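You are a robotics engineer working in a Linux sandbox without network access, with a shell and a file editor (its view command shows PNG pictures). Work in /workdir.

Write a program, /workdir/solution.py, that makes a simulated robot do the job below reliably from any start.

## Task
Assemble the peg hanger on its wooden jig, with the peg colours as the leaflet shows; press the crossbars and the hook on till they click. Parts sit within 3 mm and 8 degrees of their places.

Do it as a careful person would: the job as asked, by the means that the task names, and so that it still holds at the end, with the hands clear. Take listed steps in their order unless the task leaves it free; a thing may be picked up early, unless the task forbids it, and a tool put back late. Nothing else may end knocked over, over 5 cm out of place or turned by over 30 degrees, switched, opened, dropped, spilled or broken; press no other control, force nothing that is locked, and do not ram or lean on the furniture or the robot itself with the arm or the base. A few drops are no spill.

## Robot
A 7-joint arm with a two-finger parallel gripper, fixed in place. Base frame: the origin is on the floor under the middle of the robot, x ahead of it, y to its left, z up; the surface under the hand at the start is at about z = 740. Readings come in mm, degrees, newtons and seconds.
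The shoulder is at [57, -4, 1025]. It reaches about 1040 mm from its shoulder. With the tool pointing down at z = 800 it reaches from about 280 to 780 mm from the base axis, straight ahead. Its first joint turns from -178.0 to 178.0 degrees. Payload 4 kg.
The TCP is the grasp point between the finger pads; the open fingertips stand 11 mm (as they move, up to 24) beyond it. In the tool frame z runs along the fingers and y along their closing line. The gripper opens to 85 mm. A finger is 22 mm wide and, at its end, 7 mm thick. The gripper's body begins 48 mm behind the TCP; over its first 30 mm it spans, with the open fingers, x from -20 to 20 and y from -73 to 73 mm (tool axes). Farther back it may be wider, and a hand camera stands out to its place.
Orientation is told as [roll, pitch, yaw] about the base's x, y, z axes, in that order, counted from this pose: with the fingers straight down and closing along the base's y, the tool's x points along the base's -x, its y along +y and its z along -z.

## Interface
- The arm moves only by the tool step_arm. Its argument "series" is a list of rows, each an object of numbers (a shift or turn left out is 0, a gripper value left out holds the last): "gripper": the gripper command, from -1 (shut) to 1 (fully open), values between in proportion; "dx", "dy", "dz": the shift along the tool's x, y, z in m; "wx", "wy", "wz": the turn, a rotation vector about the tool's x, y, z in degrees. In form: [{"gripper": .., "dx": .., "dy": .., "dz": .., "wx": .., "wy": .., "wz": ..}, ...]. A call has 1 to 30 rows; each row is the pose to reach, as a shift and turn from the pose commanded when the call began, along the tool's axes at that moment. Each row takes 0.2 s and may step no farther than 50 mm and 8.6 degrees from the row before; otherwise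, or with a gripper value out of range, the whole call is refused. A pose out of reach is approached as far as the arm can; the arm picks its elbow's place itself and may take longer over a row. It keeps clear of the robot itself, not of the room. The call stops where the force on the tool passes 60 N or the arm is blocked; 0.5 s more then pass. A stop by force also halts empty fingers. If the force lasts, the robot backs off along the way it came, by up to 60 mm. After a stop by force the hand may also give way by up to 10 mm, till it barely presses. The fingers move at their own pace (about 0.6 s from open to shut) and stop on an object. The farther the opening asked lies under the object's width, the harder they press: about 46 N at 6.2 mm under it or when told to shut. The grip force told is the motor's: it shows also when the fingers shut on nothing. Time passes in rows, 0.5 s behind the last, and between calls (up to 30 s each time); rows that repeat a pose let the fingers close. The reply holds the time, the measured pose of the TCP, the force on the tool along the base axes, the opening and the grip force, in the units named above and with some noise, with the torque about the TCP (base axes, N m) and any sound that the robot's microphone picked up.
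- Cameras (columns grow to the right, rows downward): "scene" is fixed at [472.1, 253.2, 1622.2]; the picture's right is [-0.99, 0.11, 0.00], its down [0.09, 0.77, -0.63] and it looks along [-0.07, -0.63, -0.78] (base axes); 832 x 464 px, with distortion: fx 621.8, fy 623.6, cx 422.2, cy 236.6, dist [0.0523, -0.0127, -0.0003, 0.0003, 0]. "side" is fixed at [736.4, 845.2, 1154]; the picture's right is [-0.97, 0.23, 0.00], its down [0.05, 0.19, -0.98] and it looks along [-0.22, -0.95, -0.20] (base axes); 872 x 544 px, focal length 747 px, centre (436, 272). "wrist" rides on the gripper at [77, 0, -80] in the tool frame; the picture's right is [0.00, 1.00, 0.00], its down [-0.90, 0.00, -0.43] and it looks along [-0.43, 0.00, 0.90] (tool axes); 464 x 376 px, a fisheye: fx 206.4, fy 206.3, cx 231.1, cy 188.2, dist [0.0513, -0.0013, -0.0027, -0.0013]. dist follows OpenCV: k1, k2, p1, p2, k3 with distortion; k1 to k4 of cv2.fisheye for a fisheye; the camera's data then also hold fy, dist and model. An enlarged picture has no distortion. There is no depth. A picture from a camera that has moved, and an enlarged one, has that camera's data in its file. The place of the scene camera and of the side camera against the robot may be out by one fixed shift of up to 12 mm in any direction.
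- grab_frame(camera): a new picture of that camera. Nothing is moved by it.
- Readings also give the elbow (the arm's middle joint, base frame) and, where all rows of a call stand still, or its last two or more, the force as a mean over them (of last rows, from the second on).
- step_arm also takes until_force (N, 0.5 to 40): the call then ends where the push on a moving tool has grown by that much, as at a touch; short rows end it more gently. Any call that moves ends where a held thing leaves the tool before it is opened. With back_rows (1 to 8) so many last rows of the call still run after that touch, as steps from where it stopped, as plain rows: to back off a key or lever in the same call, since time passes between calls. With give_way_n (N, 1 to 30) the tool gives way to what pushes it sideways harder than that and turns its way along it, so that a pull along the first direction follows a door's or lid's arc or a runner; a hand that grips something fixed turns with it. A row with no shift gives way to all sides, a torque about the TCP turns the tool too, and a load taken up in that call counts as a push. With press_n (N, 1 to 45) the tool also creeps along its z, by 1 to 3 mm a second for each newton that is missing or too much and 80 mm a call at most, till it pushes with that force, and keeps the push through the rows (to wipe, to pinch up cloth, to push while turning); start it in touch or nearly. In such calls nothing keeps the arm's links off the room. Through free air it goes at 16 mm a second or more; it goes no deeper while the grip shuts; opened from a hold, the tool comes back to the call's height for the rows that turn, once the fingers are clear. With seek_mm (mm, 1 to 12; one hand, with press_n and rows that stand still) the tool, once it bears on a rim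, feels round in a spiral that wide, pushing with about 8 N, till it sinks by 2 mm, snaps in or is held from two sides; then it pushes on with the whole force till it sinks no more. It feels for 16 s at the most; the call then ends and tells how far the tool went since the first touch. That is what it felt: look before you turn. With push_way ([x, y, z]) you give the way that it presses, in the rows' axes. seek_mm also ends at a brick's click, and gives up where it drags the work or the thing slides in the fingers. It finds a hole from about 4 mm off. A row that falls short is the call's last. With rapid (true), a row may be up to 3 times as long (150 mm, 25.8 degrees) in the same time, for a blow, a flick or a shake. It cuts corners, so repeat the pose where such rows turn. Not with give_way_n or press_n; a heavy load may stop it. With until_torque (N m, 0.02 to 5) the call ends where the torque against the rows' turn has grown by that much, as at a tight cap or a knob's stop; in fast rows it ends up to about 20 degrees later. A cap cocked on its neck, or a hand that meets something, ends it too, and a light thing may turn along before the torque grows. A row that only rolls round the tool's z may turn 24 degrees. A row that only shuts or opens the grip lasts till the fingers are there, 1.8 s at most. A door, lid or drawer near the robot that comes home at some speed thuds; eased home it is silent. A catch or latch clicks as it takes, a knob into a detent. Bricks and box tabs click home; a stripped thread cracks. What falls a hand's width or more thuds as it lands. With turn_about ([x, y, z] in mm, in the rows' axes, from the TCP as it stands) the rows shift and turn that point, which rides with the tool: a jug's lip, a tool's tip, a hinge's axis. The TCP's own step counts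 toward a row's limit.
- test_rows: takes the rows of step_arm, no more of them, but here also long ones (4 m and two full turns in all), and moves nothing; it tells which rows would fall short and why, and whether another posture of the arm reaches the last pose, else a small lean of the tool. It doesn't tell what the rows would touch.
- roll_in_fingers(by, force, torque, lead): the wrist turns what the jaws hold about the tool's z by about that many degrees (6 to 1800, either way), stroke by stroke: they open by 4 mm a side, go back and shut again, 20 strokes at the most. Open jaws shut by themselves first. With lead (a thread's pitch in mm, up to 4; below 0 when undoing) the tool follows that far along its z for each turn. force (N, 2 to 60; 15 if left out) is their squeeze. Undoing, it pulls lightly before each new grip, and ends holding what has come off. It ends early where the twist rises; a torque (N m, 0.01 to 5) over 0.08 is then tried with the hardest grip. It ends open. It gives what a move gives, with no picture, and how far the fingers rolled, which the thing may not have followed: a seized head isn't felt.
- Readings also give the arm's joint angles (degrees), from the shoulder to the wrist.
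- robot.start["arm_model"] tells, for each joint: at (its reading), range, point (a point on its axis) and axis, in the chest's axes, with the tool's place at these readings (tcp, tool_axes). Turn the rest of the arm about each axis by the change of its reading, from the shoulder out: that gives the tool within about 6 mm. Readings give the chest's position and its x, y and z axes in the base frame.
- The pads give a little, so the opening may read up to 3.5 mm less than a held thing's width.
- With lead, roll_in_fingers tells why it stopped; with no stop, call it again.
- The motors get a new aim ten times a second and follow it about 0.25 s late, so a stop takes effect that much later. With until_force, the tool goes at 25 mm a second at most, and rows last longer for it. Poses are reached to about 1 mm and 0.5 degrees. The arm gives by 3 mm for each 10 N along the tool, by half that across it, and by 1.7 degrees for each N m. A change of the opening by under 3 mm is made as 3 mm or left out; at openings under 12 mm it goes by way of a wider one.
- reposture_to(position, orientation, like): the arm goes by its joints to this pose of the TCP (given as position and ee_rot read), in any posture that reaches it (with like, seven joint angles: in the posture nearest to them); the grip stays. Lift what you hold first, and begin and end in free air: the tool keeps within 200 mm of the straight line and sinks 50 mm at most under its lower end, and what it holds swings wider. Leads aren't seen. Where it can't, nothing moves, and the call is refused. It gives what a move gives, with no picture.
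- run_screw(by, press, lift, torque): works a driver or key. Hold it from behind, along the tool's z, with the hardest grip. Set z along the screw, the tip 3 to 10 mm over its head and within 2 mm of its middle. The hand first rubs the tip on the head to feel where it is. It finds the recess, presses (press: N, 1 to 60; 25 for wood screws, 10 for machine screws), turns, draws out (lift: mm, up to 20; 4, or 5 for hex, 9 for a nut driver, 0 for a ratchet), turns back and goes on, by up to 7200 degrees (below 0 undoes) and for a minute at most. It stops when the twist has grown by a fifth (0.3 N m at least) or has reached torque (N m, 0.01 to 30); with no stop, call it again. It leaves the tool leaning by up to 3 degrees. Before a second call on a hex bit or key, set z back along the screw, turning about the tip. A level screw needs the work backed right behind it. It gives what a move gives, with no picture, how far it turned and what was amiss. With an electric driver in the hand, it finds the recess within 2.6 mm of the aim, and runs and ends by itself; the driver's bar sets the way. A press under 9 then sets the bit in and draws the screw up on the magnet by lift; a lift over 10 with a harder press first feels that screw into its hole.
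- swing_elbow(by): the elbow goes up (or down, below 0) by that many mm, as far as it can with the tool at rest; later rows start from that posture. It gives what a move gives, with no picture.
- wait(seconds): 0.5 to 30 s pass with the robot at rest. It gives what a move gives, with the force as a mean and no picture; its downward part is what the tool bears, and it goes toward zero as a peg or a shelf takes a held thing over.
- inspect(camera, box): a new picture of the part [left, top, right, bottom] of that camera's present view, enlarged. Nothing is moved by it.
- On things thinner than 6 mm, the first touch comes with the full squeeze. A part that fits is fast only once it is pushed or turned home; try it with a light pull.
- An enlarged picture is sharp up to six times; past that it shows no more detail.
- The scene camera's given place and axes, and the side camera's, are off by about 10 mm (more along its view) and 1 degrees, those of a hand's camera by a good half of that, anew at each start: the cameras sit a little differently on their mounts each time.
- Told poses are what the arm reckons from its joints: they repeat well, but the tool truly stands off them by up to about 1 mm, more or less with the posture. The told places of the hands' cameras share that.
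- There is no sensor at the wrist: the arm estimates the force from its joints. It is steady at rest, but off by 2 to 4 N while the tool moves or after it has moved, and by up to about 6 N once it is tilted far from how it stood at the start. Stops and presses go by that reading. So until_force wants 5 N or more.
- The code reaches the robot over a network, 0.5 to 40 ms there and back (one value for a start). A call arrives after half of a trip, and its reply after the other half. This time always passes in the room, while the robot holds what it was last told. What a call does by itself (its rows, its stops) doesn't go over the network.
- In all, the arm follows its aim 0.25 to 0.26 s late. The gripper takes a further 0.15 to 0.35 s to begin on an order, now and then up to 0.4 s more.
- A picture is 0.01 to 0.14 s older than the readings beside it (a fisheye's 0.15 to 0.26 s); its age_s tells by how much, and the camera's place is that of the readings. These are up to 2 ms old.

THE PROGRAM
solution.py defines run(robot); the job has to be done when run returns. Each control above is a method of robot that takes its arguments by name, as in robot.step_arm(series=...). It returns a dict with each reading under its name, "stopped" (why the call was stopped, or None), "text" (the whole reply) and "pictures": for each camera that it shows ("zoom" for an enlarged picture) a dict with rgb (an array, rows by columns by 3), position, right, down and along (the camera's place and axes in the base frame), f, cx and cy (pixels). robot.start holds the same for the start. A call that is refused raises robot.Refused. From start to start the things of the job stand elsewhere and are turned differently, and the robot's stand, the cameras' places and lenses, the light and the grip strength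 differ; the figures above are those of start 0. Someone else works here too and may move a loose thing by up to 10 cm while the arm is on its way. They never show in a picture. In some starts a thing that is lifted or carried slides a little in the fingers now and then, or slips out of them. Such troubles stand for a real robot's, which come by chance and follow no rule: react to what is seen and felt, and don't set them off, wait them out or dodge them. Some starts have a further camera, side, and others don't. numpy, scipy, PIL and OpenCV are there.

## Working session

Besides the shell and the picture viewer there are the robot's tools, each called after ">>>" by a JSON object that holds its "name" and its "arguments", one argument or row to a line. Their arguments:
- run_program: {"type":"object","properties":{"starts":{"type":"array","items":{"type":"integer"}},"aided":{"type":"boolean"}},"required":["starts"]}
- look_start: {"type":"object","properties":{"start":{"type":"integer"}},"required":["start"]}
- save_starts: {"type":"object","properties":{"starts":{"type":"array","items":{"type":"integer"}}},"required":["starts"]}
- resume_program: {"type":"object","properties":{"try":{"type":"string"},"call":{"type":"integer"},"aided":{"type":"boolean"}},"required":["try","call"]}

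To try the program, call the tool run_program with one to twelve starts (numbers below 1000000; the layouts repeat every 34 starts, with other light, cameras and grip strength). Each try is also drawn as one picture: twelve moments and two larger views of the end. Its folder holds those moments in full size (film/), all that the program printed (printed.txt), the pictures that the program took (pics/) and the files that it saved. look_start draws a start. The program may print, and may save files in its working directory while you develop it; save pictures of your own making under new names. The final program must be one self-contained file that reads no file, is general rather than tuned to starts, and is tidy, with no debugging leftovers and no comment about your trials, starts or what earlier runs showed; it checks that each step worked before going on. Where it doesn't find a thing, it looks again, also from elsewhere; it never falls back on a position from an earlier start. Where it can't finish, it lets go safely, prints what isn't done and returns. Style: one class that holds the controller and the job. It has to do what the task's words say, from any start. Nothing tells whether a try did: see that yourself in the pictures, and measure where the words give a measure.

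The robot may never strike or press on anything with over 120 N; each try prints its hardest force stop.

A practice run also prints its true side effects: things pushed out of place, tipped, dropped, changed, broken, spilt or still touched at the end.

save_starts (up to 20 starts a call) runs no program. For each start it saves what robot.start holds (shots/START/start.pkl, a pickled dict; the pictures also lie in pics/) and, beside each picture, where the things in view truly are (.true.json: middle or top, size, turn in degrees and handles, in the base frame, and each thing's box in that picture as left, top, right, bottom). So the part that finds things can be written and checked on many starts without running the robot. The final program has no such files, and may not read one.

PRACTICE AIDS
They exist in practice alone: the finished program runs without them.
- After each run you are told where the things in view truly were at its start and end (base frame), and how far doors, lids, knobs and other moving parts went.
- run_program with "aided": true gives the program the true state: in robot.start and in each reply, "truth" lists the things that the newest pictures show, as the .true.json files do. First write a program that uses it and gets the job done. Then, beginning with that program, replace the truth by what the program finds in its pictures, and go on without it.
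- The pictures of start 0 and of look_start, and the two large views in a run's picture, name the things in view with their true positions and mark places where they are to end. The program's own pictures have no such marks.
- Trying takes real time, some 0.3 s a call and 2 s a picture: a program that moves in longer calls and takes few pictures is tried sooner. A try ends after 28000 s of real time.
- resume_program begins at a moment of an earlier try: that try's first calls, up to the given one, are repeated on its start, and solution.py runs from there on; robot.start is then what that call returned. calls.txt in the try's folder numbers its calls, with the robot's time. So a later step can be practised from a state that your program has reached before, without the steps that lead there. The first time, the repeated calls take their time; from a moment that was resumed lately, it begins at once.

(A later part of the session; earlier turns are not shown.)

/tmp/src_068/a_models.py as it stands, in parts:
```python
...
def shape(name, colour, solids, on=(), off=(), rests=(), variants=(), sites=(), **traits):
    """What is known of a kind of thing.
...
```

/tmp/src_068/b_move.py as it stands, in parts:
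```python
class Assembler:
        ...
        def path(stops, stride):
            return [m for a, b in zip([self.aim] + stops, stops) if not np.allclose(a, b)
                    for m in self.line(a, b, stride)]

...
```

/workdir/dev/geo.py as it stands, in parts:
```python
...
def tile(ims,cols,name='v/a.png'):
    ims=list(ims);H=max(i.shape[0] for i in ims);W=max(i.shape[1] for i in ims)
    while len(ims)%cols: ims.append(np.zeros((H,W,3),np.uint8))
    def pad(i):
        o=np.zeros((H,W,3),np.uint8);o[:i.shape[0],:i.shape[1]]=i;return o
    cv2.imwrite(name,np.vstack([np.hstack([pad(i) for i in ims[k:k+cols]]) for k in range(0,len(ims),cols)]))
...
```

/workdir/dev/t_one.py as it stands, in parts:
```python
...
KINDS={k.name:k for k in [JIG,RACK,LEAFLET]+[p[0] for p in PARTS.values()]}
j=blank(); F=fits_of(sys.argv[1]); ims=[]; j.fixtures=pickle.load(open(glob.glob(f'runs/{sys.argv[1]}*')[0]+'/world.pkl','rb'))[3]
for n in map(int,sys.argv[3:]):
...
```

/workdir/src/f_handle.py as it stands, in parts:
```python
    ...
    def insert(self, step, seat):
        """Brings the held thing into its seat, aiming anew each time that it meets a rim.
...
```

```bash
cd /workdir && cat src/e_plan.py src/z_end.py
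```

```text
    # ------------------------------------------------------------------------------ planning

    def strain(self, tool, opening, obstacles, own):
        """What speaks against bringing the hand to a pose; infinite where it cannot be done."""
        way = [tool, backed(tool, HOVER), raised(tool, 45)]
        if slant(tool[:3, 2], -Z) > 61 or not all(self.reaches(m) for m in way):
            return np.inf
        fingers = finger_boxes(opening)
        hand = np.vstack([fingers, grown(HAND_BOXES, 4)])
        if lowest(moved(tool, hand)) < 0.2 or gap(moved(tool, fingers), own, 1) < 0.5:
            return np.inf
        rooms = []
        for m in way + [backed(tool, d) for d in (4, 15, 35)] + [raised(tool, 20)]:
            rooms.append(gap(moved(m, hand), obstacles, 5))
            if rooms[-1] < 0.2:
                return np.inf
        arm, to_wall = self.posture(tool), backed(tool, HAND_LENGTH)[0, 3] - self.table[0, 0]
        elbow_toward_wall = arm.twist * max(0, 240 - to_wall)
        return (5 * (5 - min(rooms[1:])) + 0.3 * max(0, arm.span - 695) + 0.01 * elbow_toward_wall
                + 0.2 * max(0, abs(arm.roll) - 125) + 0.5 * max(0, 40 - arm.bend))

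    def grips(self, thing, m, twists):
        """The grips that can be had on the thing at m, the best first."""
        kind, obstacles, grips = thing.kind, self.obstacles(thing), []
        own = moved(m, kind.boxes)
        roof = obstacles[corners(obstacles)[..., 2].min(1) > corners(own)[..., 2].max()]
        misses = [tool for place, tool in self.failed_grips if distance(place, m) < 6]
        if any(gap(moved(pose(Z * height), own), roof) < 1 for height in range(8, 100, 8)) \
                or (len(misses) > 1 and kind.small and apply(m, kind.middle)[2] < 20):
            return []
        for site, side, tilt, (skew, lean) in itertools.product(kind.sites, (1, -1), TILTS, twists):
            slope = abs(m[2, :3] @ site.across)
            if slope > (0.35 if twists is SQUARE else 0.72) or abs(tilt) > site.most_tilt \
                    or (abs(lean) > 4 and site.width not in range(12, 17)) \
                    or (skew and not (kind.drop or (kind is HOOK and site.width != 16))):
                continue
            grip = SimpleNamespace(site=site, side=side, tilt=tilt, skew=skew, lean=lean)
            grip.opening = min(85, site.opening + 0.4 * abs(skew) - 3 * (twists is TWISTED))
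            tool = gripping(kind, m, grip)
            grip.cost = (site.cost + 0.5 * abs(tilt) + abs(skew) + 2 * abs(lean) + 50 * slope
                         + self.strain(tool, grip.opening, obstacles, own))
            if grip.cost < np.inf and gap(moved(tool, finger_boxes(site.width)), obstacles) > -1:
                grip.cost += 20 * sum(distance(tool, miss) + norm(turn_of(inv(tool) @ miss)) < 20
                                      for miss in misses)
                grip.hold = held_by(tool, m, site)
                grips.append(grip)
        return cheapest_first(grips)

    def plans(self, thing, grips, targets):
        """For each target that can be had, the best of the grips to take the thing there."""
        obstacles = self.obstacles(thing)
        plans = []
        for target, handicap in targets:
            best = SimpleNamespace(cost=np.inf)
            for grip in grips:
                if grip.cost + handicap >= best.cost:
                    break
                cost = grip.cost + handicap + self.strain(
                    target @ inv(grip.hold), grip.site.width + RELEASE, obstacles, NO_BOXES)
                if cost < best.cost:
                    best = SimpleNamespace(**{**vars(grip), "cost": cost, "target": target})
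            plans += [best] * bool(best.cost < np.inf)
        return cheapest_first(plans)

    def stopovers(self, thing, rest, ignored=()):
        """Poses in free places of the table, each with a handicap for the lack of room."""
        kind = thing.kind
        obstacles = np.vstack([self.obstacles(thing, *ignored), grown(HANGER, 10), self.kept_free])
        low, high = self.table[0] + 40, self.table[1] - 40
        spots = []
        for x, y in itertools.product(*(np.arange(b, a, -20) for a, b in zip(low, high))):
            room = gap(boxes([block(1, 1, (0, 150))], pose((x, y, 0))), obstacles, 110)
            span = self.posture(pose((x, y, 60)) @ TOOL_DOWN).span
            risk = (110 - room) + max(0, span - 580) + 2 * max(0, *(60 - high + (x, y)))
            spots.append((0.2 * risk, x, y))
        chosen, targets = [], []
        for handicap, x, y in sorted(spots):
            if len(targets) > 36 or any(np.hypot(x - a, y - b) < 70 for a, b in chosen):
                continue
            for yaw in range(0, 360, 30):
                m = pose((x, y, 0), Z * yaw) @ rest @ pose(-kind.middle)
                m = raised(m, rest[2, 3] - apply(m, kind.points)[:, 2].min())
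                points = apply(m, kind.points)[:, :2]
                if (points > low - 30).all() and (points < high + 30).all() \
                        and gap(moved(m, kind.boxes), obstacles) > 14:
                    targets.append((m, handicap))
                    chosen.append((x, y))
        return targets

    def direct(self, thing, m, seats):
        """The ways to take the thing from m straight to a seat, without tipping it far."""
        grips = [grip for grip in self.grips(thing, m, SQUARE)
                 if thing.kind is not HOOK or grip.site.at[2] < RING[2] - RING_RADIUS]
        return [plan for plan in self.plans(thing, grips, seats)
                if slant(plan.target[:3, 2], m[:3, 2]) < (60 if thing.kind.riders else 30)]

    def detour(self, thing, grips, seats, rests):
        """A move to a free place from which the thing can go on to a seat, if any are given."""
        for number, rest in enumerate(rests):
            for plan in self.plans(thing, grips, self.stopovers(thing, rest))[:8]:
                if not seats or self.direct(thing, plan.target, seats):
                    return plan
                onward = self.grips(thing, plan.target, SQUARE)
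                if number and self.detour(thing, onward, seats, rests[:1]):
                    return plan
        return None

    def strokes(self, thing):
        """Level strokes that would shove the thing toward open table, the best first.

        Each is the first and the last place of the tip, and where the thing is likely to end.
        """
        own, obstacles = moved(thing.pose, thing.kind.boxes), self.obstacles(thing)
        middle, floor = middle_of(thing), self.floor_under(middle_of(thing))
        area = space((*middle[:2] - 250, floor + 3), (*middle[:2] + 250, floor + 3), (2, 2, 2))
        heights = corners(obstacles)[..., 2]
        walls = obstacles[(heights.max(1) > floor + 2) & (heights.min(1) < floor + 16)]
        walls = walls[[gap(moved(pose(Z * -6), own), box[None]) > -2 for box in walls]]
        table = boxes([block(*np.transpose(self.table + [[20], [-20]]), 1)])
        room = distance_transform_edt(plan_view(table, area) > plan_view(obstacles, area))
        way_out = distance_transform_edt(room < 14)

        points = np.argwhere(plan_view(own, area))[::3] @ (1j, 1)
        hits = self.random.choice(points, STROKES)
        ways = np.exp(1j * np.radians(15 * self.random.integers(24, size=STROKES)))
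        starts = hits - ways * self.random.uniform(5, 14, STROKES)
        ends = hits + ways * self.random.uniform(1, 6, STROKES) ** 2
        shifts, turns = shoved(points, plan_view(walls, area), starts, ends, 3 if self.held else 5)
        places = points.mean() + shifts
        merits = (looked_up(way_out, points.mean()) - looked_up(way_out, places)
                  + 0.2 * abs(shifts) + 0.03 * np.minimum(abs(turns), 60))
        cells = np.column_stack([starts, ends, places])
        strokes = apply(area.origin, 2 * np.dstack([cells.real, cells.imag, 0 * cells.real]))
        return [strokes[k] for k in np.argsort(-merits) if merits[k] > 1.5]

    def best_stroke(self, thing):
        """The tool's poses for the best stroke that the held peg or the shut fingers can make."""
        tip = self.grip[:3, 3] if self.held else Z * tip_reach(0)
        body = grown(self.body(self.opening if self.held else 0), 1.5)
        fixed, everything = self.obstacles(thing), self.obstacles()

        def free(poses, obstacles):
            return all(gap(moved(m, body), obstacles, 1) > 0 and self.reaches(m) for m in poses)

        turns = [pose(turn=Z * yaw) @ TOOL_DOWN @ pose(turn=lean * axis) @ pose(-tip)
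                 for lean in (0, 12, -12, 24, -24, 36, -36, 46, -46)
                 for axis in (X, Y)[:1 + (0 < abs(lean) < 30)] for yaw in (90, 0, 180)]
        dips = [-lowest(moved(m, body)) for m in turns]
        turns = [raised(m, max(0, dip - 2.8)) for m, dip in zip(turns, dips) if dip < 8]
        for first, last, place in self.strokes(thing):
            for turn in turns:
                start, end = pose(first) @ turn, pose(last) @ turn
                if free([end], fixed) and free([start], everything) \
                        and free(self.line(start, end, 5), fixed) \
                        and free(self.line(start, backed(start, REACH_IN), 10), everything):
                    return start, end, place
        return None


def run(robot):
    Assembler(robot).run()
```

>>> {"name": "run_program", "arguments": {
  "starts": [473,474,475,476,477,478,479,480,481,482,483,484]
}}

```text
start 473: the program ran to its end; ended at 741 s after 420 calls; force stops 0; side effects: none; picture: runs/072_start473/film.png
truly, at the start (base frame, mm): hanger spine middle [709.0, -301.0, 754.0], turned -34.0 degrees; red peg middle [237.0, -590.0, 779.0], turned -135.0 degrees; red peg middle [237.0, -534.0, 779.0], turned -135.0 degrees; red peg middle [209.0, -675.0, 779.0], turned -135.0 degrees; red peg middle [209.0, -619.0, 779.0], turned -135.0 degrees; yellow peg middle [152.0, -619.0, 779.0], turned -135.0 degrees; yellow peg middle [294.0, -590.0, 779.0], turned -135.0 degrees; yellow peg middle [209.0, -562.0, 779.0], turned -135.0 degrees; yellow peg middle [237.0, -647.0, 779.0], turned -135.0 degrees; blue peg middle [265.0, -619.0, 779.0], turned -135.0 degrees; blue peg middle [181.0, -590.0, 779.0], turned -135.0 degrees; blue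 peg middle [265.0, -562.0, 779.0], turned -135.0 degrees; blue peg middle [181.0, -647.0, 779.0], turned -135.0 degrees; white crossbar middle [525.0, -343.0, 744.0], turned -141.0 degrees; white crossbar middle [563.0, -284.0, 744.0], turned -137.0 degrees; white crossbar middle [328.0, -407.0, 744.0], turned -40.0 degrees
truly, at the end (base frame, mm): hanger spine middle [431.0, -467.0, 824.0], turned -135.0 degrees; red peg middle [508.0, -437.0, 805.0], turned -134.0 degrees; red peg middle [533.0, -462.0, 805.0], turned -135.0 degrees; red peg middle [436.0, -366.0, 805.0], turned -135.0 degrees; red peg middle [461.0, -391.0, 805.0], turned -135.0 degrees; yellow peg middle [384.0, -419.0, 805.0], turned -133.0 degrees; yellow peg middle [480.0, -515.0, 805.0], turned -136.0 degrees; yellow peg middle [455.0, -490.0, 805.0], turned -135.0 degrees; yellow peg middle [408.0, -444.0, 805.0], turned -135.0 degrees; blue peg middle [330.0, -472.0, 805.0], turned -135.0 degrees; blue peg middle [402.0, -544.0, 805.0], turned -135.0 degrees; blue peg middle [426.0, -569.0, 805.0], turned -135.0 degrees; blue peg middle [355.0, -497.0, 805.0], turned -133.0 degrees; white crossbar middle [431.0, -467.0, 824.0], turned -135.0 degrees; white crossbar middle [378.0, -520.0, 824.0], turned -135.0 degrees; white crossbar middle [484.0, -414.0, 824.0], turned -135.0 degrees
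The hanger is assembled.

start 474: the program ran to its end; ended at 836 s after 462 calls; force stops 0; side effects: none; picture: runs/072_start474/film.png
truly, at the start (base frame, mm): hanger spine middle [683.0, -235.0, 754.0], turned -49.0 degrees; red peg middle [272.0, -626.0, 779.0], turned -135.0 degrees; red peg middle [272.0, -569.0, 779.0], turned -135.0 degrees; red peg middle [244.0, -711.0, 779.0], turned -135.0 degrees; red peg middle [244.0, -654.0, 779.0], turned -135.0 degrees; yellow peg middle [188.0, -654.0, 779.0], turned -135.0 degrees; yellow peg middle [329.0, -626.0, 779.0], turned -135.0 degrees; yellow peg middle [244.0, -597.0, 779.0], turned -135.0 degrees; yellow peg middle [273.0, -682.0, 779.0], turned -135.0 degrees; blue peg middle [301.0, -654.0, 779.0], turned -135.0 degrees; blue peg middle [216.0, -626.0, 779.0], turned -135.0 degrees; blue peg middle [301.0, -597.0, 779.0], turned -135.0 degrees; blue peg middle [216.0, -682.0, 779.0], turned -135.0 degrees; white crossbar middle [571.0, -384.0, 744.0], turned -126.0 degrees; white crossbar middle [615.0, -350.0, 744.0], turned -138.0 degrees; white crossbar middle [653.0, -272.0, 744.0], turned -139.0 degrees
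truly, at the end (base frame, mm): hanger spine middle [467.0, -502.0, 824.0], turned -135.0 degrees; red peg middle [544.0, -472.0, 805.0], turned -135.0 degrees; red peg middle [568.0, -497.0, 805.0], turned -135.0 degrees; red peg middle [473.0, -401.0, 805.0], turned -135.0 degrees; red peg middle [497.0, -426.0, 805.0], turned -137.0 degrees; yellow peg middle [444.0, -479.0, 805.0], turned -136.0 degrees; yellow peg middle [515.0, -550.0, 805.0], turned -135.0 degrees; yellow peg middle [491.0, -525.0, 805.0], turned -135.0 degrees; yellow peg middle [420.0, -454.0, 805.0], turned -135.0 degrees; blue peg middle [391.0, -532.0, 805.0], turned -135.0 degrees; blue peg middle [438.0, -578.0, 805.0], turned 45.0 degrees; blue peg middle [463.0, -603.0, 805.0], turned -135.0 degrees; blue peg middle [366.0, -507.0, 805.0], turned -136.0 degrees; white crossbar middle [520.0, -449.0, 824.0], turned -135.0 degrees; white crossbar middle [414.0, -555.0, 824.0], turned -135.0 degrees; white crossbar middle [467.0, -502.0, 824.0], turned -135.0 degrees
the fingers have missed the crossbar
The hanger is assembled.

start 475: the program ran to its end; ended at 752 s after 424 calls; force stops 0; side effects: none; picture: runs/072_start475/film.png
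truly, at the start (base frame, mm): hanger spine middle [732.0, -237.0, 754.0], turned -45.0 degrees; red peg middle [308.0, -590.0, 779.0], turned -135.0 degrees; red peg middle [308.0, -534.0, 779.0], turned -135.0 degrees; red peg middle [279.0, -675.0, 779.0], turned -135.0 degrees; red peg middle [279.0, -619.0, 779.0], turned -135.0 degrees; yellow peg middle [223.0, -619.0, 779.0], turned -135.0 degrees; yellow peg middle [364.0, -590.0, 779.0], turned -135.0 degrees; yellow peg middle [279.0, -562.0, 779.0], turned -135.0 degrees; yellow peg middle [308.0, -647.0, 779.0], turned -135.0 degrees; blue peg middle [336.0, -619.0, 779.0], turned -135.0 degrees; blue peg middle [251.0, -590.0, 779.0], turned -135.0 degrees; blue peg middle [336.0, -562.0, 779.0], turned -135.0 degrees; blue peg middle [251.0, -647.0, 779.0], turned -135.0 degrees; white crossbar middle [571.0, -312.0, 744.0], turned 37.0 degrees; white crossbar middle [761.0, -218.0, 744.0], turned 46.0 degrees; white crossbar middle [710.0, -297.0, 744.0], turned -137.0 degrees
truly, at the end (base frame, mm): hanger spine middle [502.0, -467.0, 824.0], turned -135.0 degrees; red peg middle [579.0, -437.0, 805.0], turned -135.0 degrees; red peg middle [603.0, -462.0, 805.0], turned -135.0 degrees; red peg middle [507.0, -367.0, 805.0], turned -135.0 degrees; red peg middle [532.0, -391.0, 805.0], turned -135.0 degrees; yellow peg middle [479.0, -444.0, 805.0], turned -135.0 degrees; yellow peg middle [550.0, -515.0, 805.0], turned -135.0 degrees; yellow peg middle [526.0, -491.0, 805.0], turned -135.0 degrees; yellow peg middle [454.0, -419.0, 805.0], turned -136.0 degrees; blue peg middle [473.0, -543.0, 805.0], turned 46.0 degrees; blue peg middle [426.0, -497.0, 805.0], turned -135.0 degrees;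 blue peg middle [497.0, -568.0, 805.0], turned -134.0 degrees; blue peg middle [401.0, -473.0, 805.0], turned -135.0 degrees; white crossbar middle [555.0, -414.0, 824.0], turned 45.0 degrees; white crossbar middle [449.0, -520.0, 824.0], turned 45.0 degrees; white crossbar middle [502.0, -467.0, 824.0], turned -135.0 degrees
The hanger is assembled.

start 476: the program ran to its end; ended at 678 s after 394 calls; force stops 0; side effects: none; picture: runs/072_start476/film.png
truly, at the start (base frame, mm): hanger spine middle [721.0, -228.0, 754.0], turned 172.0 degrees; red peg middle [202.0, -555.0, 779.0], turned -135.0 degrees; red peg middle [202.0, -498.0, 779.0], turned -135.0 degrees; red peg middle [173.0, -640.0, 779.0], turned -135.0 degrees; red peg middle [173.0, -583.0, 779.0], turned -135.0 degrees; yellow peg middle [117.0, -583.0, 779.0], turned -135.0 degrees; yellow peg middle [258.0, -555.0, 779.0], turned -135.0 degrees; yellow peg middle [173.0, -527.0, 779.0], turned -135.0 degrees; yellow peg middle [202.0, -612.0, 779.0], turned -135.0 degrees; blue peg middle [230.0, -583.0, 779.0], turned -135.0 degrees; blue peg middle [145.0, -555.0, 779.0], turned -135.0 degrees; blue peg middle [230.0, -527.0, 779.0], turned -135.0 degrees; blue peg middle [145.0, -612.0, 779.0], turned -135.0 degrees; white crossbar middle [339.0, -333.0, 744.0], turned -34.0 degrees; white crossbar middle [493.0, -238.0, 744.0], turned -155.0 degrees; white crossbar middle [598.0, -254.0, 744.0], turned -135.0 degrees
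truly, at the end (base frame, mm): hanger spine middle [396.0, -432.0, 824.0], turned 45.0 degrees; red peg middle [472.0, -402.0, 805.0], turned -135.0 degrees; red peg middle [497.0, -427.0, 805.0], turned -134.0 degrees; red peg middle [402.0, -331.0, 805.0], turned -135.0 degrees; red peg middle [426.0, -356.0, 805.0], turned -135.0 degrees; yellow peg middle [348.0, -384.0, 805.0], turned -135.0 degrees; yellow peg middle [444.0, -480.0, 805.0], turned -135.0 degrees; yellow peg middle [420.0, -455.0, 805.0], turned -137.0 degrees; yellow peg middle [373.0, -408.0, 805.0], turned -135.0 degrees; blue peg middle [367.0, -508.0, 805.0], turned -135.0 degrees; blue peg middle [320.0, -462.0, 805.0], turned -134.0 degrees; blue peg middle [391.0, -533.0, 805.0], turned -135.0 degrees; blue peg middle [295.0, -437.0, 805.0], turned -135.0 degrees; white crossbar middle [449.0, -379.0, 824.0], turned 45.0 degrees; white crossbar middle [343.0, -485.0, 824.0], turned -135.0 degrees; white crossbar middle [396.0, -432.0, 824.0], turned -135.0 degrees
The hanger is assembled.

start 477: the program ran to its end; ended at 753 s after 421 calls; force stops 0; side effects: none; picture: runs/072_start477/film.png
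truly, at the start (base frame, mm): hanger spine middle [742.0, -298.0, 754.0], turned 121.0 degrees; red peg middle [237.0, -590.0, 779.0], turned -135.0 degrees; red peg middle [237.0, -534.0, 779.0], turned -135.0 degrees; red peg middle [209.0, -675.0, 779.0], turned -135.0 degrees; red peg middle [209.0, -619.0, 779.0], turned -135.0 degrees; yellow peg middle [152.0, -619.0, 779.0], turned -135.0 degrees; yellow peg middle [294.0, -590.0, 779.0], turned -135.0 degrees; yellow peg middle [209.0, -562.0, 779.0], turned -135.0 degrees; yellow peg middle [237.0, -647.0, 779.0], turned -135.0 degrees; blue peg middle [265.0, -619.0, 779.0], turned -135.0 degrees; blue peg middle [181.0, -590.0, 779.0], turned -135.0 degrees; blue peg middle [265.0, -562.0, 779.0], turned -135.0 degrees; blue peg middle [181.0, -647.0, 779.0], turned -135.0 degrees; white crossbar middle [520.0, -355.0, 744.0], turned -132.0 degrees; white crossbar middle [559.0, -289.0, 744.0], turned -118.0 degrees; white crossbar middle [586.0, -235.0, 744.0], turned -136.0 degrees
truly, at the end (base frame, mm): hanger spine middle [432.0, -467.0, 824.0], turned 45.0 degrees; red peg middle [509.0, -437.0, 805.0], turned -135.0 degrees; red peg middle [533.0, -462.0, 805.0], turned -136.0 degrees; red peg middle [437.0, -366.0, 805.0], turned -135.0 degrees; red peg middle [462.0, -391.0, 805.0], turned -135.0 degrees; yellow peg middle [384.0, -419.0, 805.0], turned -133.0 degrees; yellow peg middle [480.0, -514.0, 805.0], turned -134.0 degrees; yellow peg middle [455.0, -490.0, 805.0], turned -135.0 degrees; yellow peg middle [409.0, -443.0, 805.0], turned -134.0 degrees; blue peg middle [331.0, -472.0, 805.0], turned -135.0 degrees; blue peg middle [356.0, -496.0, 805.0], turned -134.0 degrees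; blue peg middle [427.0, -567.0, 805.0], turned -135.0 degrees; blue peg middle [403.0, -543.0, 805.0], turned -134.0 degrees; white crossbar middle [485.0, -414.0, 824.0], turned -135.0 degrees; white crossbar middle [432.0, -467.0, 824.0], turned -135.0 degrees; white crossbar middle [379.0, -520.0, 824.0], turned -135.0 degrees
The hanger is assembled.

start 478: the program ran to its end; ended at 774 s after 411 calls; force stops 0; side effects: none; picture: runs/072_start478/film.png
truly, at the start (base frame, mm): hanger spine middle [653.0, -160.0, 754.0], turned -18.0 degrees; red peg middle [237.0, -590.0, 779.0], turned -135.0 degrees; red peg middle [237.0, -534.0, 779.0], turned -135.0 degrees; red peg middle [209.0, -675.0, 779.0], turned -135.0 degrees; red peg middle [209.0, -619.0, 779.0], turned -135.0 degrees; yellow peg middle [152.0, -619.0, 779.0], turned -135.0 degrees; yellow peg middle [294.0, -590.0, 779.0], turned -135.0 degrees; yellow peg middle [209.0, -562.0, 779.0], turned -135.0 degrees; yellow peg middle [237.0, -647.0, 779.0], turned -135.0 degrees; blue peg middle [265.0, -619.0, 779.0], turned -135.0 degrees; blue peg middle [181.0, -590.0, 779.0], turned -135.0 degrees; blue peg middle [265.0, -562.0, 779.0], turned -135.0 degrees; blue peg middle [181.0, -647.0, 779.0], turned -135.0 degrees; white crossbar middle [441.0, -283.0, 744.0], turned -52.0 degrees; white crossbar middle [578.0, -321.0, 744.0], turned -136.0 degrees; white crossbar middle [602.0, -256.0, 744.0], turned -123.0 degrees
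truly, at the end (base frame, mm): hanger spine middle [431.0, -467.0, 824.0], turned -135.0 degrees; red peg middle [508.0, -438.0, 805.0], turned -135.0 degrees; red peg middle [533.0, -462.0, 805.0], turned -135.0 degrees; red peg middle [436.0, -366.0, 805.0], turned -133.0 degrees; red peg middle [461.0, -391.0, 805.0], turned -135.0 degrees; yellow peg middle [383.0, -419.0, 805.0], turned -133.0 degrees; yellow peg middle [479.0, -515.0, 805.0], turned -135.0 degrees; yellow peg middle [455.0, -491.0, 805.0], turned -135.0 degrees; yellow peg middle [408.0, -444.0, 805.0], turned -135.0 degrees; blue peg middle [402.0, -544.0, 805.0], turned -132.0 degrees; blue peg middle [355.0, -497.0, 805.0], turned -135.0 degrees; blue peg middle [426.0, -568.0, 805.0], turned -134.0 degrees; blue peg middle [330.0, -472.0, 805.0], turned -135.0 degrees; white crossbar middle [378.0, -520.0, 824.0], turned -135.0 degrees; white crossbar middle [431.0, -467.0, 824.0], turned -135.0 degrees; white crossbar middle [484.0, -414.0, 824.0], turned -135.0 degrees
The hanger is assembled.

start 479: the program ran to its end; ended at 3856 s after 1989 calls; force stops 0; side effects: none; picture: runs/072_start479/film.png
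truly, at the start (base frame, mm): hanger spine middle [809.0, -162.0, 754.0], turned 124.0 degrees; red peg middle [343.0, -484.0, 779.0], turned -135.0 degrees; red peg middle [343.0, -428.0, 779.0], turned -135.0 degrees; red peg middle [315.0, -569.0, 779.0], turned -135.0 degrees; red peg middle [315.0, -513.0, 779.0], turned -135.0 degrees; yellow peg middle [258.0, -513.0, 779.0], turned -135.0 degrees; yellow peg middle [400.0, -484.0, 779.0], turned -135.0 degrees; yellow peg middle [315.0, -456.0, 779.0], turned -135.0 degrees; yellow peg middle [343.0, -541.0, 779.0], turned -135.0 degrees; blue peg middle [371.0, -513.0, 779.0], turned -135.0 degrees; blue peg middle [286.0, -484.0, 779.0], turned -135.0 degrees; blue peg middle [371.0, -456.0, 779.0], turned -135.0 degrees; blue peg middle [286.0, -541.0, 779.0], turned -135.0 degrees; white crossbar middle [616.0, -201.0, 744.0], turned 37.0 degrees; white crossbar middle [690.0, -185.0, 744.0], turned -138.0 degrees; white crossbar middle [778.0, -218.0, 744.0], turned -135.0 degrees
truly, at the end (base frame, mm): hanger spine middle [707.0, -146.0, 754.0], turned 135.0 degrees; red peg middle [678.0, -69.0, 773.0], turned -45.0 degrees; red peg middle [703.0, -45.0, 773.0], turned -45.0 degrees; red peg middle [606.0, -140.0, 773.0], turned -45.0 degrees; red peg middle [631.0, -116.0, 773.0], turned -45.0 degrees; yellow peg middle [659.0, -194.0, 773.0], turned -45.0 degrees; yellow peg middle [755.0, -98.0, 773.0], turned -45.0 degrees; yellow peg middle [730.0, -123.0, 773.0], turned -45.0 degrees; yellow peg middle [684.0, -169.0, 773.0], turned -45.0 degrees; blue peg middle [783.0, -176.0, 773.0], turned -45.0 degrees; blue peg middle [354.0, -358.0, 773.0], turned -135.0 degrees; blue peg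 middle [808.0, -151.0, 773.0], turned -45.0 degrees; blue peg middle [623.0, -175.0, 747.0], turned 45.0 degrees; white crossbar middle [655.0, -93.0, 754.0], turned 135.0 degrees; white crossbar middle [707.0, -146.0, 754.0], turned -45.0 degrees; white crossbar middle [760.0, -199.0, 754.0], turned -45.0 degrees
the arm was stopped on its way (stopped in row 9: the held thing left the tool; the commanded pose is now the measured one)
the blue peg is out of sight
the blue peg is out of sight
the fingers have missed the blue peg
the arm was stopped on its way (stopped in row 4: the held thing left the tool; the commanded pose is now the measured one)
the blue peg is out of sight
a red peg is out of its seat
there is no way to take the red peg
there is no way to take the red peg
there is no way to take the red peg
there is no way to take the red peg
there is no way to take the red peg
no red peg is to be found
no room for the hand
no room for the hand
no room for the hand
no room for the hand
no room for the hand
no room for the hand
the arm was stopped on its way (stopped in row 5: the held thing left the tool; the commanded pose is now the measured one)
no room for the hand
no room for the hand
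no room for the hand
no room for the hand
no room for the hand
no room for the hand
no room for the hand
no room for the hand
no room for the hand
no room for the hand
no room for the hand
Not done: red peg, blue peg, blue peg, hook

start 480: the program ran to its end; ended at 775 s after 428 calls; force stops 0; side effects: none; picture: runs/072_start480/film.png
truly, at the start (base frame, mm): hanger spine middle [803.0, -317.0, 754.0], turned 132.0 degrees; red peg middle [308.0, -590.0, 779.0], turned -135.0 degrees; red peg middle [308.0, -534.0, 779.0], turned -135.0 degrees; red peg middle [280.0, -675.0, 779.0], turned -135.0 degrees; red peg middle [280.0, -619.0, 779.0], turned -135.0 degrees; yellow peg middle [223.0, -619.0, 779.0], turned -135.0 degrees; yellow peg middle [364.0, -590.0, 779.0], turned -135.0 degrees; yellow peg middle [280.0, -562.0, 779.0], turned -135.0 degrees; yellow peg middle [308.0, -647.0, 779.0], turned -135.0 degrees; blue peg middle [336.0, -619.0, 779.0], turned -135.0 degrees; blue peg middle [251.0, -590.0, 779.0], turned -135.0 degrees; blue peg middle [336.0, -562.0, 779.0], turned -135.0 degrees; blue peg middle [251.0, -647.0, 779.0], turned -135.0 degrees; white crossbar middle [411.0, -371.0, 744.0], turned -40.0 degrees; white crossbar middle [562.0, -308.0, 744.0], turned -134.0 degrees; white crossbar middle [609.0, -265.0, 744.0], turned -118.0 degrees
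truly, at the end (base frame, mm): hanger spine middle [503.0, -466.0, 824.0], turned 45.0 degrees; red peg middle [579.0, -437.0, 805.0], turned -139.0 degrees; red peg middle [604.0, -462.0, 805.0], turned -135.0 degrees; red peg middle [508.0, -366.0, 805.0], turned -135.0 degrees; red peg middle [533.0, -390.0, 805.0], turned -135.0 degrees; yellow peg middle [480.0, -444.0, 805.0], turned -136.0 degrees; yellow peg middle [551.0, -515.0, 805.0], turned -133.0 degrees; yellow peg middle [526.0, -490.0, 805.0], turned -134.0 degrees; yellow peg middle [455.0, -419.0, 805.0], turned -135.0 degrees; blue peg middle [473.0, -543.0, 805.0], turned 45.0 degrees; blue peg middle [427.0, -497.0, 805.0], turned -134.0 degrees; blue peg middle [498.0, -567.0, 805.0], turned -135.0 degrees; blue peg middle [401.0, -472.0, 805.0], turned -135.0 degrees; white crossbar middle [450.0, -520.0, 824.0], turned -135.0 degrees; white crossbar middle [556.0, -413.0, 824.0], turned -135.0 degrees; white crossbar middle [503.0, -466.0, 824.0], turned -135.0 degrees
The hanger is assembled.

start 481: the program ran to its end; ended at 709 s after 405 calls; force stops 0; side effects: none; picture: runs/072_start481/film.png
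truly, at the start (base frame, mm): hanger spine middle [655.0, -220.0, 754.0], turned -42.0 degrees; red peg middle [237.0, -590.0, 779.0], turned -135.0 degrees; red peg middle [237.0, -534.0, 779.0], turned -135.0 degrees; red peg middle [209.0, -675.0, 779.0], turned -135.0 degrees; red peg middle [209.0, -619.0, 779.0], turned -135.0 degrees; yellow peg middle [152.0, -619.0, 779.0], turned -135.0 degrees; yellow peg middle [293.0, -590.0, 779.0], turned -135.0 degrees; yellow peg middle [209.0, -562.0, 779.0], turned -135.0 degrees; yellow peg middle [237.0, -647.0, 779.0], turned -135.0 degrees; blue peg middle [265.0, -619.0, 779.0], turned -135.0 degrees; blue peg middle [180.0, -590.0, 779.0], turned -135.0 degrees; blue peg middle [265.0, -562.0, 779.0], turned -135.0 degrees; blue peg middle [180.0, -647.0, 779.0], turned -135.0 degrees; white crossbar middle [523.0, -334.0, 744.0], turned -146.0 degrees; white crossbar middle [586.0, -292.0, 744.0], turned -134.0 degrees; white crossbar middle [620.0, -265.0, 744.0], turned -137.0 degrees
truly, at the end (base frame, mm): hanger spine middle [431.0, -467.0, 824.0], turned -135.0 degrees; red peg middle [508.0, -438.0, 805.0], turned -135.0 degrees; red peg middle [532.0, -462.0, 805.0], turned -135.0 degrees; red peg middle [437.0, -367.0, 805.0], turned -135.0 degrees; red peg middle [462.0, -391.0, 805.0], turned -135.0 degrees; yellow peg middle [383.0, -420.0, 805.0], turned -135.0 degrees; yellow peg middle [480.0, -515.0, 805.0], turned -135.0 degrees; yellow peg middle [454.0, -491.0, 805.0], turned -135.0 degrees; yellow peg middle [408.0, -444.0, 805.0], turned -135.0 degrees; blue peg middle [402.0, -544.0, 805.0], turned -135.0 degrees; blue peg middle [354.0, -497.0, 805.0], turned -135.0 degrees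; blue peg middle [427.0, -568.0, 805.0], turned -134.0 degrees; blue peg middle [330.0, -473.0, 805.0], turned -135.0 degrees; white crossbar middle [484.0, -414.0, 824.0], turned -135.0 degrees; white crossbar middle [378.0, -520.0, 824.0], turned -135.0 degrees; white crossbar middle [431.0, -467.0, 824.0], turned -135.0 degrees
The hanger is assembled.

start 482: the program ran to its end; ended at 1077 s after 585 calls; force stops 0; side effects: none; picture: runs/072_start482/film.png
truly, at the start (base frame, mm): hanger spine middle [747.0, -115.0, 754.0], turned 119.0 degrees; red peg middle [272.0, -484.0, 779.0], turned -135.0 degrees; red peg middle [272.0, -428.0, 779.0], turned -135.0 degrees; red peg middle [244.0, -569.0, 779.0], turned -135.0 degrees; red peg middle [244.0, -513.0, 779.0], turned -135.0 degrees; yellow peg middle [188.0, -513.0, 779.0], turned -135.0 degrees; yellow peg middle [329.0, -484.0, 779.0], turned -135.0 degrees; yellow peg middle [244.0, -456.0, 779.0], turned -135.0 degrees; yellow peg middle [272.0, -541.0, 779.0], turned -135.0 degrees; blue peg middle [301.0, -513.0, 779.0], turned -135.0 degrees; blue peg middle [216.0, -484.0, 779.0], turned -135.0 degrees; blue peg middle [301.0, -456.0, 779.0], turned -135.0 degrees; blue peg middle [216.0, -541.0, 779.0], turned -135.0 degrees; white crossbar middle [371.0, -300.0, 744.0], turned -30.0 degrees; white crossbar middle [578.0, -217.0, 744.0], turned 85.0 degrees; white crossbar middle [661.0, -166.0, 744.0], turned -135.0 degrees
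truly, at the end (base frame, mm): hanger spine middle [467.0, -361.0, 824.0], turned 45.0 degrees; red peg middle [543.0, -331.0, 805.0], turned -135.0 degrees; red peg middle [568.0, -356.0, 805.0], turned -135.0 degrees; red peg middle [471.0, -260.0, 805.0], turned -135.0 degrees; red peg middle [496.0, -284.0, 805.0], turned -135.0 degrees; yellow peg middle [419.0, -313.0, 805.0], turned 45.0 degrees; yellow peg middle [515.0, -409.0, 805.0], turned -135.0 degrees; yellow peg middle [490.0, -385.0, 805.0], turned -136.0 degrees; yellow peg middle [443.0, -338.0, 805.0], turned -135.0 degrees; blue peg middle [437.0, -437.0, 805.0], turned -135.0 degrees; blue peg middle [390.0, -391.0, 805.0], turned -135.0 degrees; blue peg middle [462.0, -462.0, 805.0], turned -135.0 degrees; blue peg middle [365.0, -366.0, 805.0], turned -135.0 degrees; white crossbar middle [467.0, -361.0, 824.0], turned 45.0 degrees; white crossbar middle [520.0, -308.0, 824.0], turned 45.0 degrees; white crossbar middle [414.0, -414.0, 824.0], turned -135.0 degrees
the arm was stopped on its way (stopped in row 10: the held thing left the tool; the commanded pose is now the measured one)
The hanger is assembled.

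start 483: the program ran to its end; ended at 1062 s after 558 calls; force stops 0; side effects: none; picture: runs/072_start483/film.png
truly, at the start (base frame, mm): hanger spine middle [632.0, -194.0, 754.0], turned -43.0 degrees; red peg middle [202.0, -555.0, 779.0], turned -135.0 degrees; red peg middle [202.0, -498.0, 779.0], turned -135.0 degrees; red peg middle [173.0, -640.0, 779.0], turned -135.0 degrees; red peg middle [173.0, -583.0, 779.0], turned -135.0 degrees; yellow peg middle [117.0, -583.0, 779.0], turned -135.0 degrees; yellow peg middle [258.0, -555.0, 779.0], turned -135.0 degrees; yellow peg middle [173.0, -527.0, 779.0], turned -135.0 degrees; yellow peg middle [202.0, -612.0, 779.0], turned -135.0 degrees; blue peg middle [230.0, -583.0, 779.0], turned -135.0 degrees; blue peg middle [145.0, -555.0, 779.0], turned -135.0 degrees; blue peg middle [230.0, -527.0, 779.0], turned -135.0 degrees; blue peg middle [145.0, -612.0, 779.0], turned -135.0 degrees; white crossbar middle [515.0, -310.0, 744.0], turned -114.0 degrees; white crossbar middle [435.0, -213.0, 744.0], turned -53.0 degrees; white crossbar middle [597.0, -241.0, 744.0], turned -127.0 degrees
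truly, at the end (base frame, mm): hanger spine middle [396.0, -432.0, 824.0], turned -135.0 degrees; red peg middle [473.0, -401.0, 805.0], turned -135.0 degrees; red peg middle [497.0, -427.0, 805.0], turned -135.0 degrees; red peg middle [402.0, -331.0, 805.0], turned -135.0 degrees; red peg middle [426.0, -355.0, 805.0], turned -135.0 degrees; yellow peg middle [348.0, -383.0, 805.0], turned -135.0 degrees; yellow peg middle [445.0, -480.0, 805.0], turned -135.0 degrees; yellow peg middle [420.0, -455.0, 805.0], turned -135.0 degrees; yellow peg middle [373.0, -409.0, 805.0], turned -135.0 degrees; blue peg middle [367.0, -508.0, 805.0], turned -132.0 degrees; blue peg middle [320.0, -461.0, 805.0], turned -135.0 degrees; blue peg middle [392.0, -533.0, 805.0], turned -134.0 degrees; blue peg middle [295.0, -436.0, 805.0], turned -135.0 degrees; white crossbar middle [449.0, -379.0, 824.0], turned -135.0 degrees; white crossbar middle [343.0, -485.0, 824.0], turned -135.0 degrees; white crossbar middle [396.0, -432.0, 824.0], turned -135.0 degrees
the arm was stopped on its way (stopped in row 2: the held thing left the tool; the commanded pose is now the measured one)
the hook is not where it should be
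the hook cannot be made out in the fingers
The hanger is assembled.

start 484: the program ran to its end; ended at 713 s after 406 calls; force stops 0; side effects: none; picture: runs/072_start484/film.png
truly, at the start (base frame, mm): hanger spine middle [699.0, -71.0, 754.0], turned -48.0 degrees; red peg middle [308.0, -449.0, 779.0], turned -135.0 degrees; red peg middle [308.0, -392.0, 779.0], turned -135.0 degrees; red peg middle [280.0, -534.0, 779.0], turned -135.0 degrees; red peg middle [279.0, -477.0, 779.0], turned -135.0 degrees; yellow peg middle [223.0, -477.0, 779.0], turned -135.0 degrees; yellow peg middle [364.0, -449.0, 779.0], turned -135.0 degrees; yellow peg middle [279.0, -421.0, 779.0], turned -135.0 degrees; yellow peg middle [308.0, -505.0, 779.0], turned -135.0 degrees; blue peg middle [336.0, -477.0, 779.0], turned -135.0 degrees; blue peg middle [251.0, -449.0, 779.0], turned -135.0 degrees; blue peg middle [336.0, -421.0, 779.0], turned -135.0 degrees; blue peg middle [251.0, -505.0, 779.0], turned -135.0 degrees; white crossbar middle [586.0, -193.0, 744.0], turned -144.0 degrees; white crossbar middle [613.0, -122.0, 744.0], turned -143.0 degrees; white crossbar middle [684.0, -123.0, 744.0], turned -133.0 degrees
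truly, at the end (base frame, mm): hanger spine middle [503.0, -325.0, 824.0], turned -135.0 degrees; red peg middle [579.0, -296.0, 805.0], turned -135.0 degrees; red peg middle [604.0, -320.0, 805.0], turned -135.0 degrees; red peg middle [508.0, -224.0, 805.0], turned -134.0 degrees; red peg middle [533.0, -249.0, 805.0], turned -136.0 degrees; yellow peg middle [455.0, -277.0, 805.0], turned -132.0 degrees; yellow peg middle [551.0, -373.0, 805.0], turned -135.0 degrees; yellow peg middle [526.0, -349.0, 805.0], turned -133.0 degrees; yellow peg middle [480.0, -302.0, 805.0], turned -135.0 degrees; blue peg middle [474.0, -401.0, 805.0], turned -135.0 degrees; blue peg middle [427.0, -355.0, 805.0], turned -135.0 degrees; blue peg middle [498.0, -426.0, 805.0], turned -135.0 degrees; blue peg middle [401.0, -330.0, 805.0], turned -135.0 degrees; white crossbar middle [556.0, -272.0, 824.0], turned -135.0 degrees; white crossbar middle [503.0, -325.0, 824.0], turned -135.0 degrees; white crossbar middle [450.0, -378.0, 824.0], turned -135.0 degrees
The hanger is assembled.
```

View /workdir/runs/072_start479/film.png

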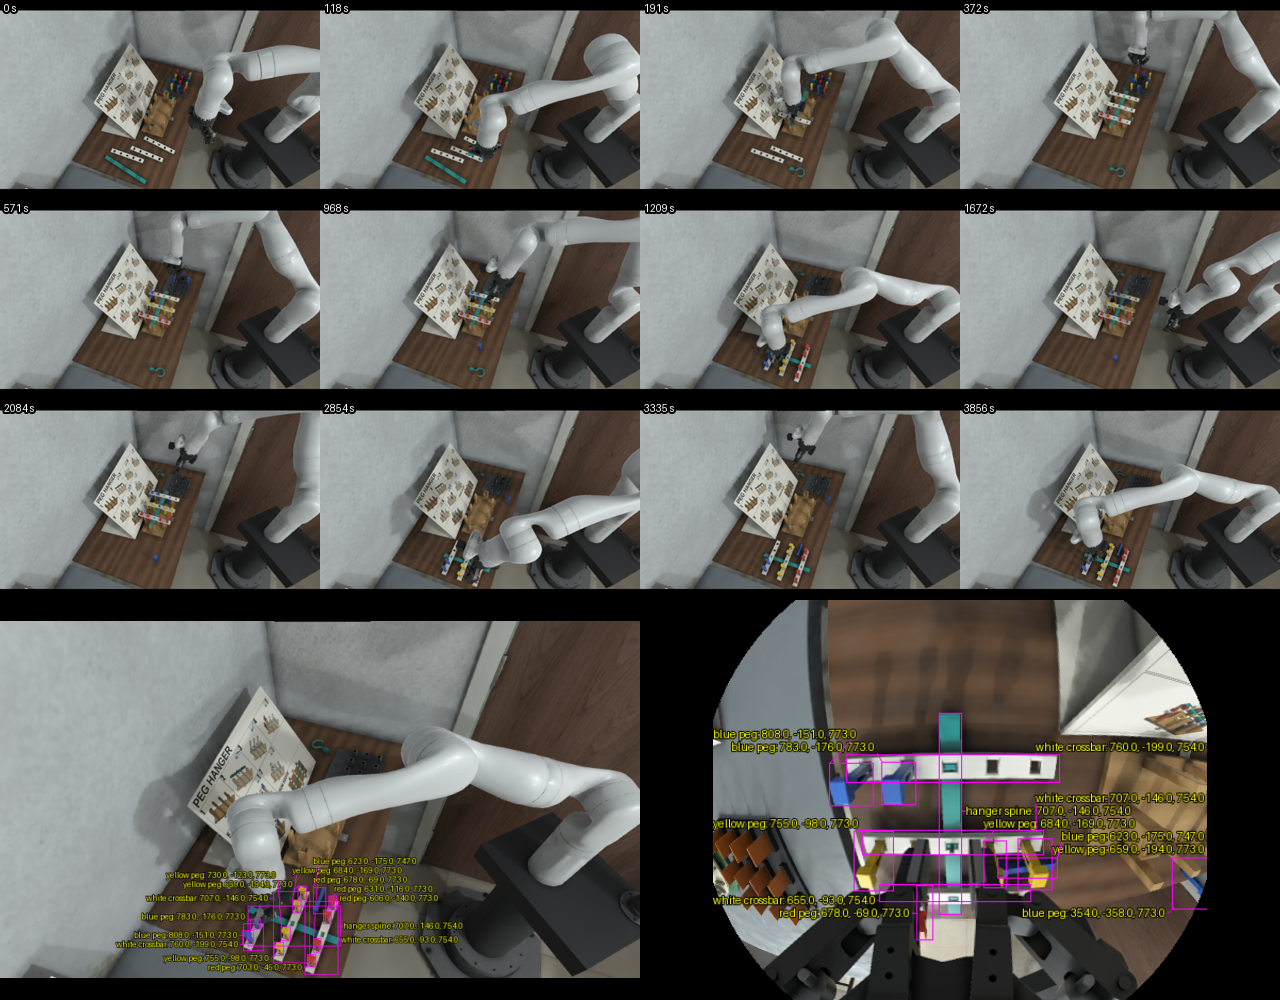

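```bash
cd /workdir && ls runs/072_start479 runs/072_start479/film && ls runs/072_start473/pics | tail -8 && ls runs/072_start479/pics | wc -l && head -c 1500 runs/072_start479/calls.txt
```

```text
runs/072_start479:
calls.txt
film
film.png
pics
printed.txt
solution.py

runs/072_start479/film:
00_0s.png
01_118s.png
02_191s.png
03_372s.png
04_571s.png
05_968s.png
06_1209s.png
07_1672s.png
08_2084s.png
09_2854s.png
10_3335s.png
11_3856s.png
451_zoom.json
451_zoom.png
464_zoom.json
464_zoom.png
466_zoom.json
466_zoom.png
469_zoom.json
469_zoom.png
1462
1 7.9 s reposture_to
2 9.7 s step_arm
3 9.8 s inspect
4 12.0 s step_arm
5 12.1 s inspect
6 14.2 s step_arm
7 14.3 s inspect
8 16.5 s step_arm
9 16.5 s inspect
10 21.3 s step_arm
11 21.3 s inspect
12 23.7 s step_arm
13 23.8 s inspect
14 27.9 s step_arm
15 28.0 s inspect
16 32.2 s step_arm
17 32.2 s inspect
18 34.6 s step_arm
19 34.7 s inspect
20 40.8 s step_arm
21 40.9 s inspect
22 43.0 s step_arm
23 43.0 s inspect
24 45.1 s step_arm
25 45.2 s inspect
26 47.1 s step_arm
27 47.2 s inspect
28 49.6 s step_arm
29 49.6 s inspect
30 51.6 s step_arm
31 51.7 s inspect
32 54.0 s step_arm
33 54.1 s inspect
34 55.9 s step_arm
35 55.9 s inspect
36 58.1 s step_arm
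37 58.2 s inspect
38 69.9 s step_arm
39 69.9 s inspect
40 101.7 s step_arm
41 101.7 s inspect
42 102.9 s step_arm
43 107.6 s step_arm
44 108.8 s step_arm
45 110.3 s step_arm
46 112.2 s step_arm
47 117.7 s step_arm
48 119.6 s step_arm
49 123.7 s step_arm
50 124.6 s step_arm
51 126.2 s step_arm
52 128.3 s step_arm
53 132.7 s step_arm
54 132.7 s inspect
55 133.9 s step_arm
56 138.1 s step_arm
57 139.6 s step_arm
58 141.5 s step_arm
59 147.0 s step_arm
60 147.0 s inspect
61 147.1 s inspect
62 148.3 s step_arm
63 149.4 s step_arm
64 150.6 s step_arm
65 152.9 s step_arm
66 154.8 s step_arm
67 155.6 s step_arm
68 157.1 s step_arm
69 159.1 s step_arm
70 159.1 s inspect
71 164.7 s step_arm
72 164.8 s inspect
73 165.9 s step_arm
74 167.1 s step_arm
75 171.2 s step_arm
76 172.8 s step_arm
77 174.7 s step_arm
78 176.9 s step_arm
79 177.0 s i
```

```bash
cd /workdir && cat > /tmp/ends.py <<'EOF'
import sys,glob,cv2,numpy as np,os
sys.path.insert(0,'dev'); from geo import tile
ims=[]
for d in sorted(glob.glob(f'runs/{sys.argv[1]}*')):
    if 'is assembled' not in open(d+'/printed.txt').read(): continue
    fs=sorted(glob.glob(d+'/pics/*_zoom.png'),key=lambda f:int(os.path.basename(f).split('_')[0]))
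    im=cv2.imread(fs[-3]); h,w=im.shape[:2]
    im=cv2.resize(im,(420,int(420*h/w)))
    cv2.putText(im,d[-3:],(5,22),0,0.8,(0,255,255),2); ims.append(im)
tile(ims,4)
EOF
python /tmp/ends.py 072; tail -150 runs/072_start479/calls.txt | awk '{printf "%s:%s%s ", $1,$2,substr($4,1,1)}'
```

```text
1840:3577.5s 1841:3579.6s 1842:3584.2s 1843:3584.2i 1844:3588.8s 1845:3588.9i 1846:3593.5s 1847:3593.5i 1848:3598.3s 1849:3598.4i 1850:3600.5s 1851:3600.6i 1852:3602.7s 1853:3602.7i 1854:3604.7s 1855:3604.7i 1856:3607.1s 1857:3607.2i 1858:3609.2s 1859:3609.2i 1860:3611.6s 1861:3611.6i 1862:3613.4s 1863:3613.5i 1864:3615.7s 1865:3615.7i 1866:3621.7s 1867:3621.7i 1868:3622.9s 1869:3626.9s 1870:3628.6s 1871:3630.6s 1872:3632.7s 1873:3636.9s 1874:3642.3s 1875:3643.7s 1876:3644.6s 1877:3646.2s 1878:3648.3s 1879:3653.1s 1880:3653.1i 1881:3657.7s 1882:3657.8i 1883:3662.4s 1884:3662.4i 1885:3667.2s 1886:3667.3i 1887:3669.4s 1888:3669.4i 1889:3671.6s 1890:3671.6i 1891:3673.6s 1892:3673.6i 1893:3676.0s 1894:3676.1i 1895:3678.0s 1896:3678.1i 1897:3680.5s 1898:3680.5i 1899:3682.3s 1900:3682.3i 1901:3684.5s 1902:3684.6i 1903:3690.3s 1904:3690.4i 1905:3691.6s 1906:3695.7s 1907:3697.2s 1908:3699.2s 1909:3701.5s 1910:3705.7s 1911:3711.9s 1912:3713.2s 1913:3714.1s 1914:3716.4s 1915:3718.6s 1916:3723.4s 1917:3723.4i 1918:3728.0s 1919:3728.1i 1920:3732.7s 1921:3732.7i 1922:3737.5s 1923:3737.5i 1924:3739.7s 1925:3739.7i 1926:3741.8s 1927:3741.9i 1928:3743.8s 1929:3743.9i 1930:3746.3s 1931:3746.3i 1932:3748.3s 1933:3748.3i 1934:3750.7s 1935:3750.8i 1936:3752.6s 1937:3752.6i 1938:3754.8s 1939:3754.8i 1940:3760.7s 1941:3760.7i 1942:3761.9s 1943:3766.0s 1944:3767.6s 1945:3769.5s 1946:3771.7s 1947:3776.0s 1948:3781.6s 1949:3782.9s 1950:3783.8s 1951:3785.4s 1952:3787.5s 1953:3792.1s 1954:3792.2i 1955:3796.8s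 1956:3796.8i 1957:3801.4s 1958:3801.5i 1959:3806.3s 1960:3806.3i 1961:3808.5s 1962:3808.5i 1963:3810.6s 1964:3810.7i 1965:3812.7s 1966:3812.7i 1967:3815.1s 1968:3815.1i 1969:3817.1s 1970:3817.2i 1971:3819.5s 1972:3819.6i 1973:3821.4s 1974:3821.4i 1975:3823.6s 1976:3823.6i 1977:3829.6s 1978:3829.6i 1979:3830.8s 1980:3834.9s 1981:3836.5s 1982:3838.4s 1983:3840.6s 1984:3845.0s 1985:3850.5s 1986:3851.8s 1987:3852.8s 1988:3854.1s 1989:3856.2s 
```

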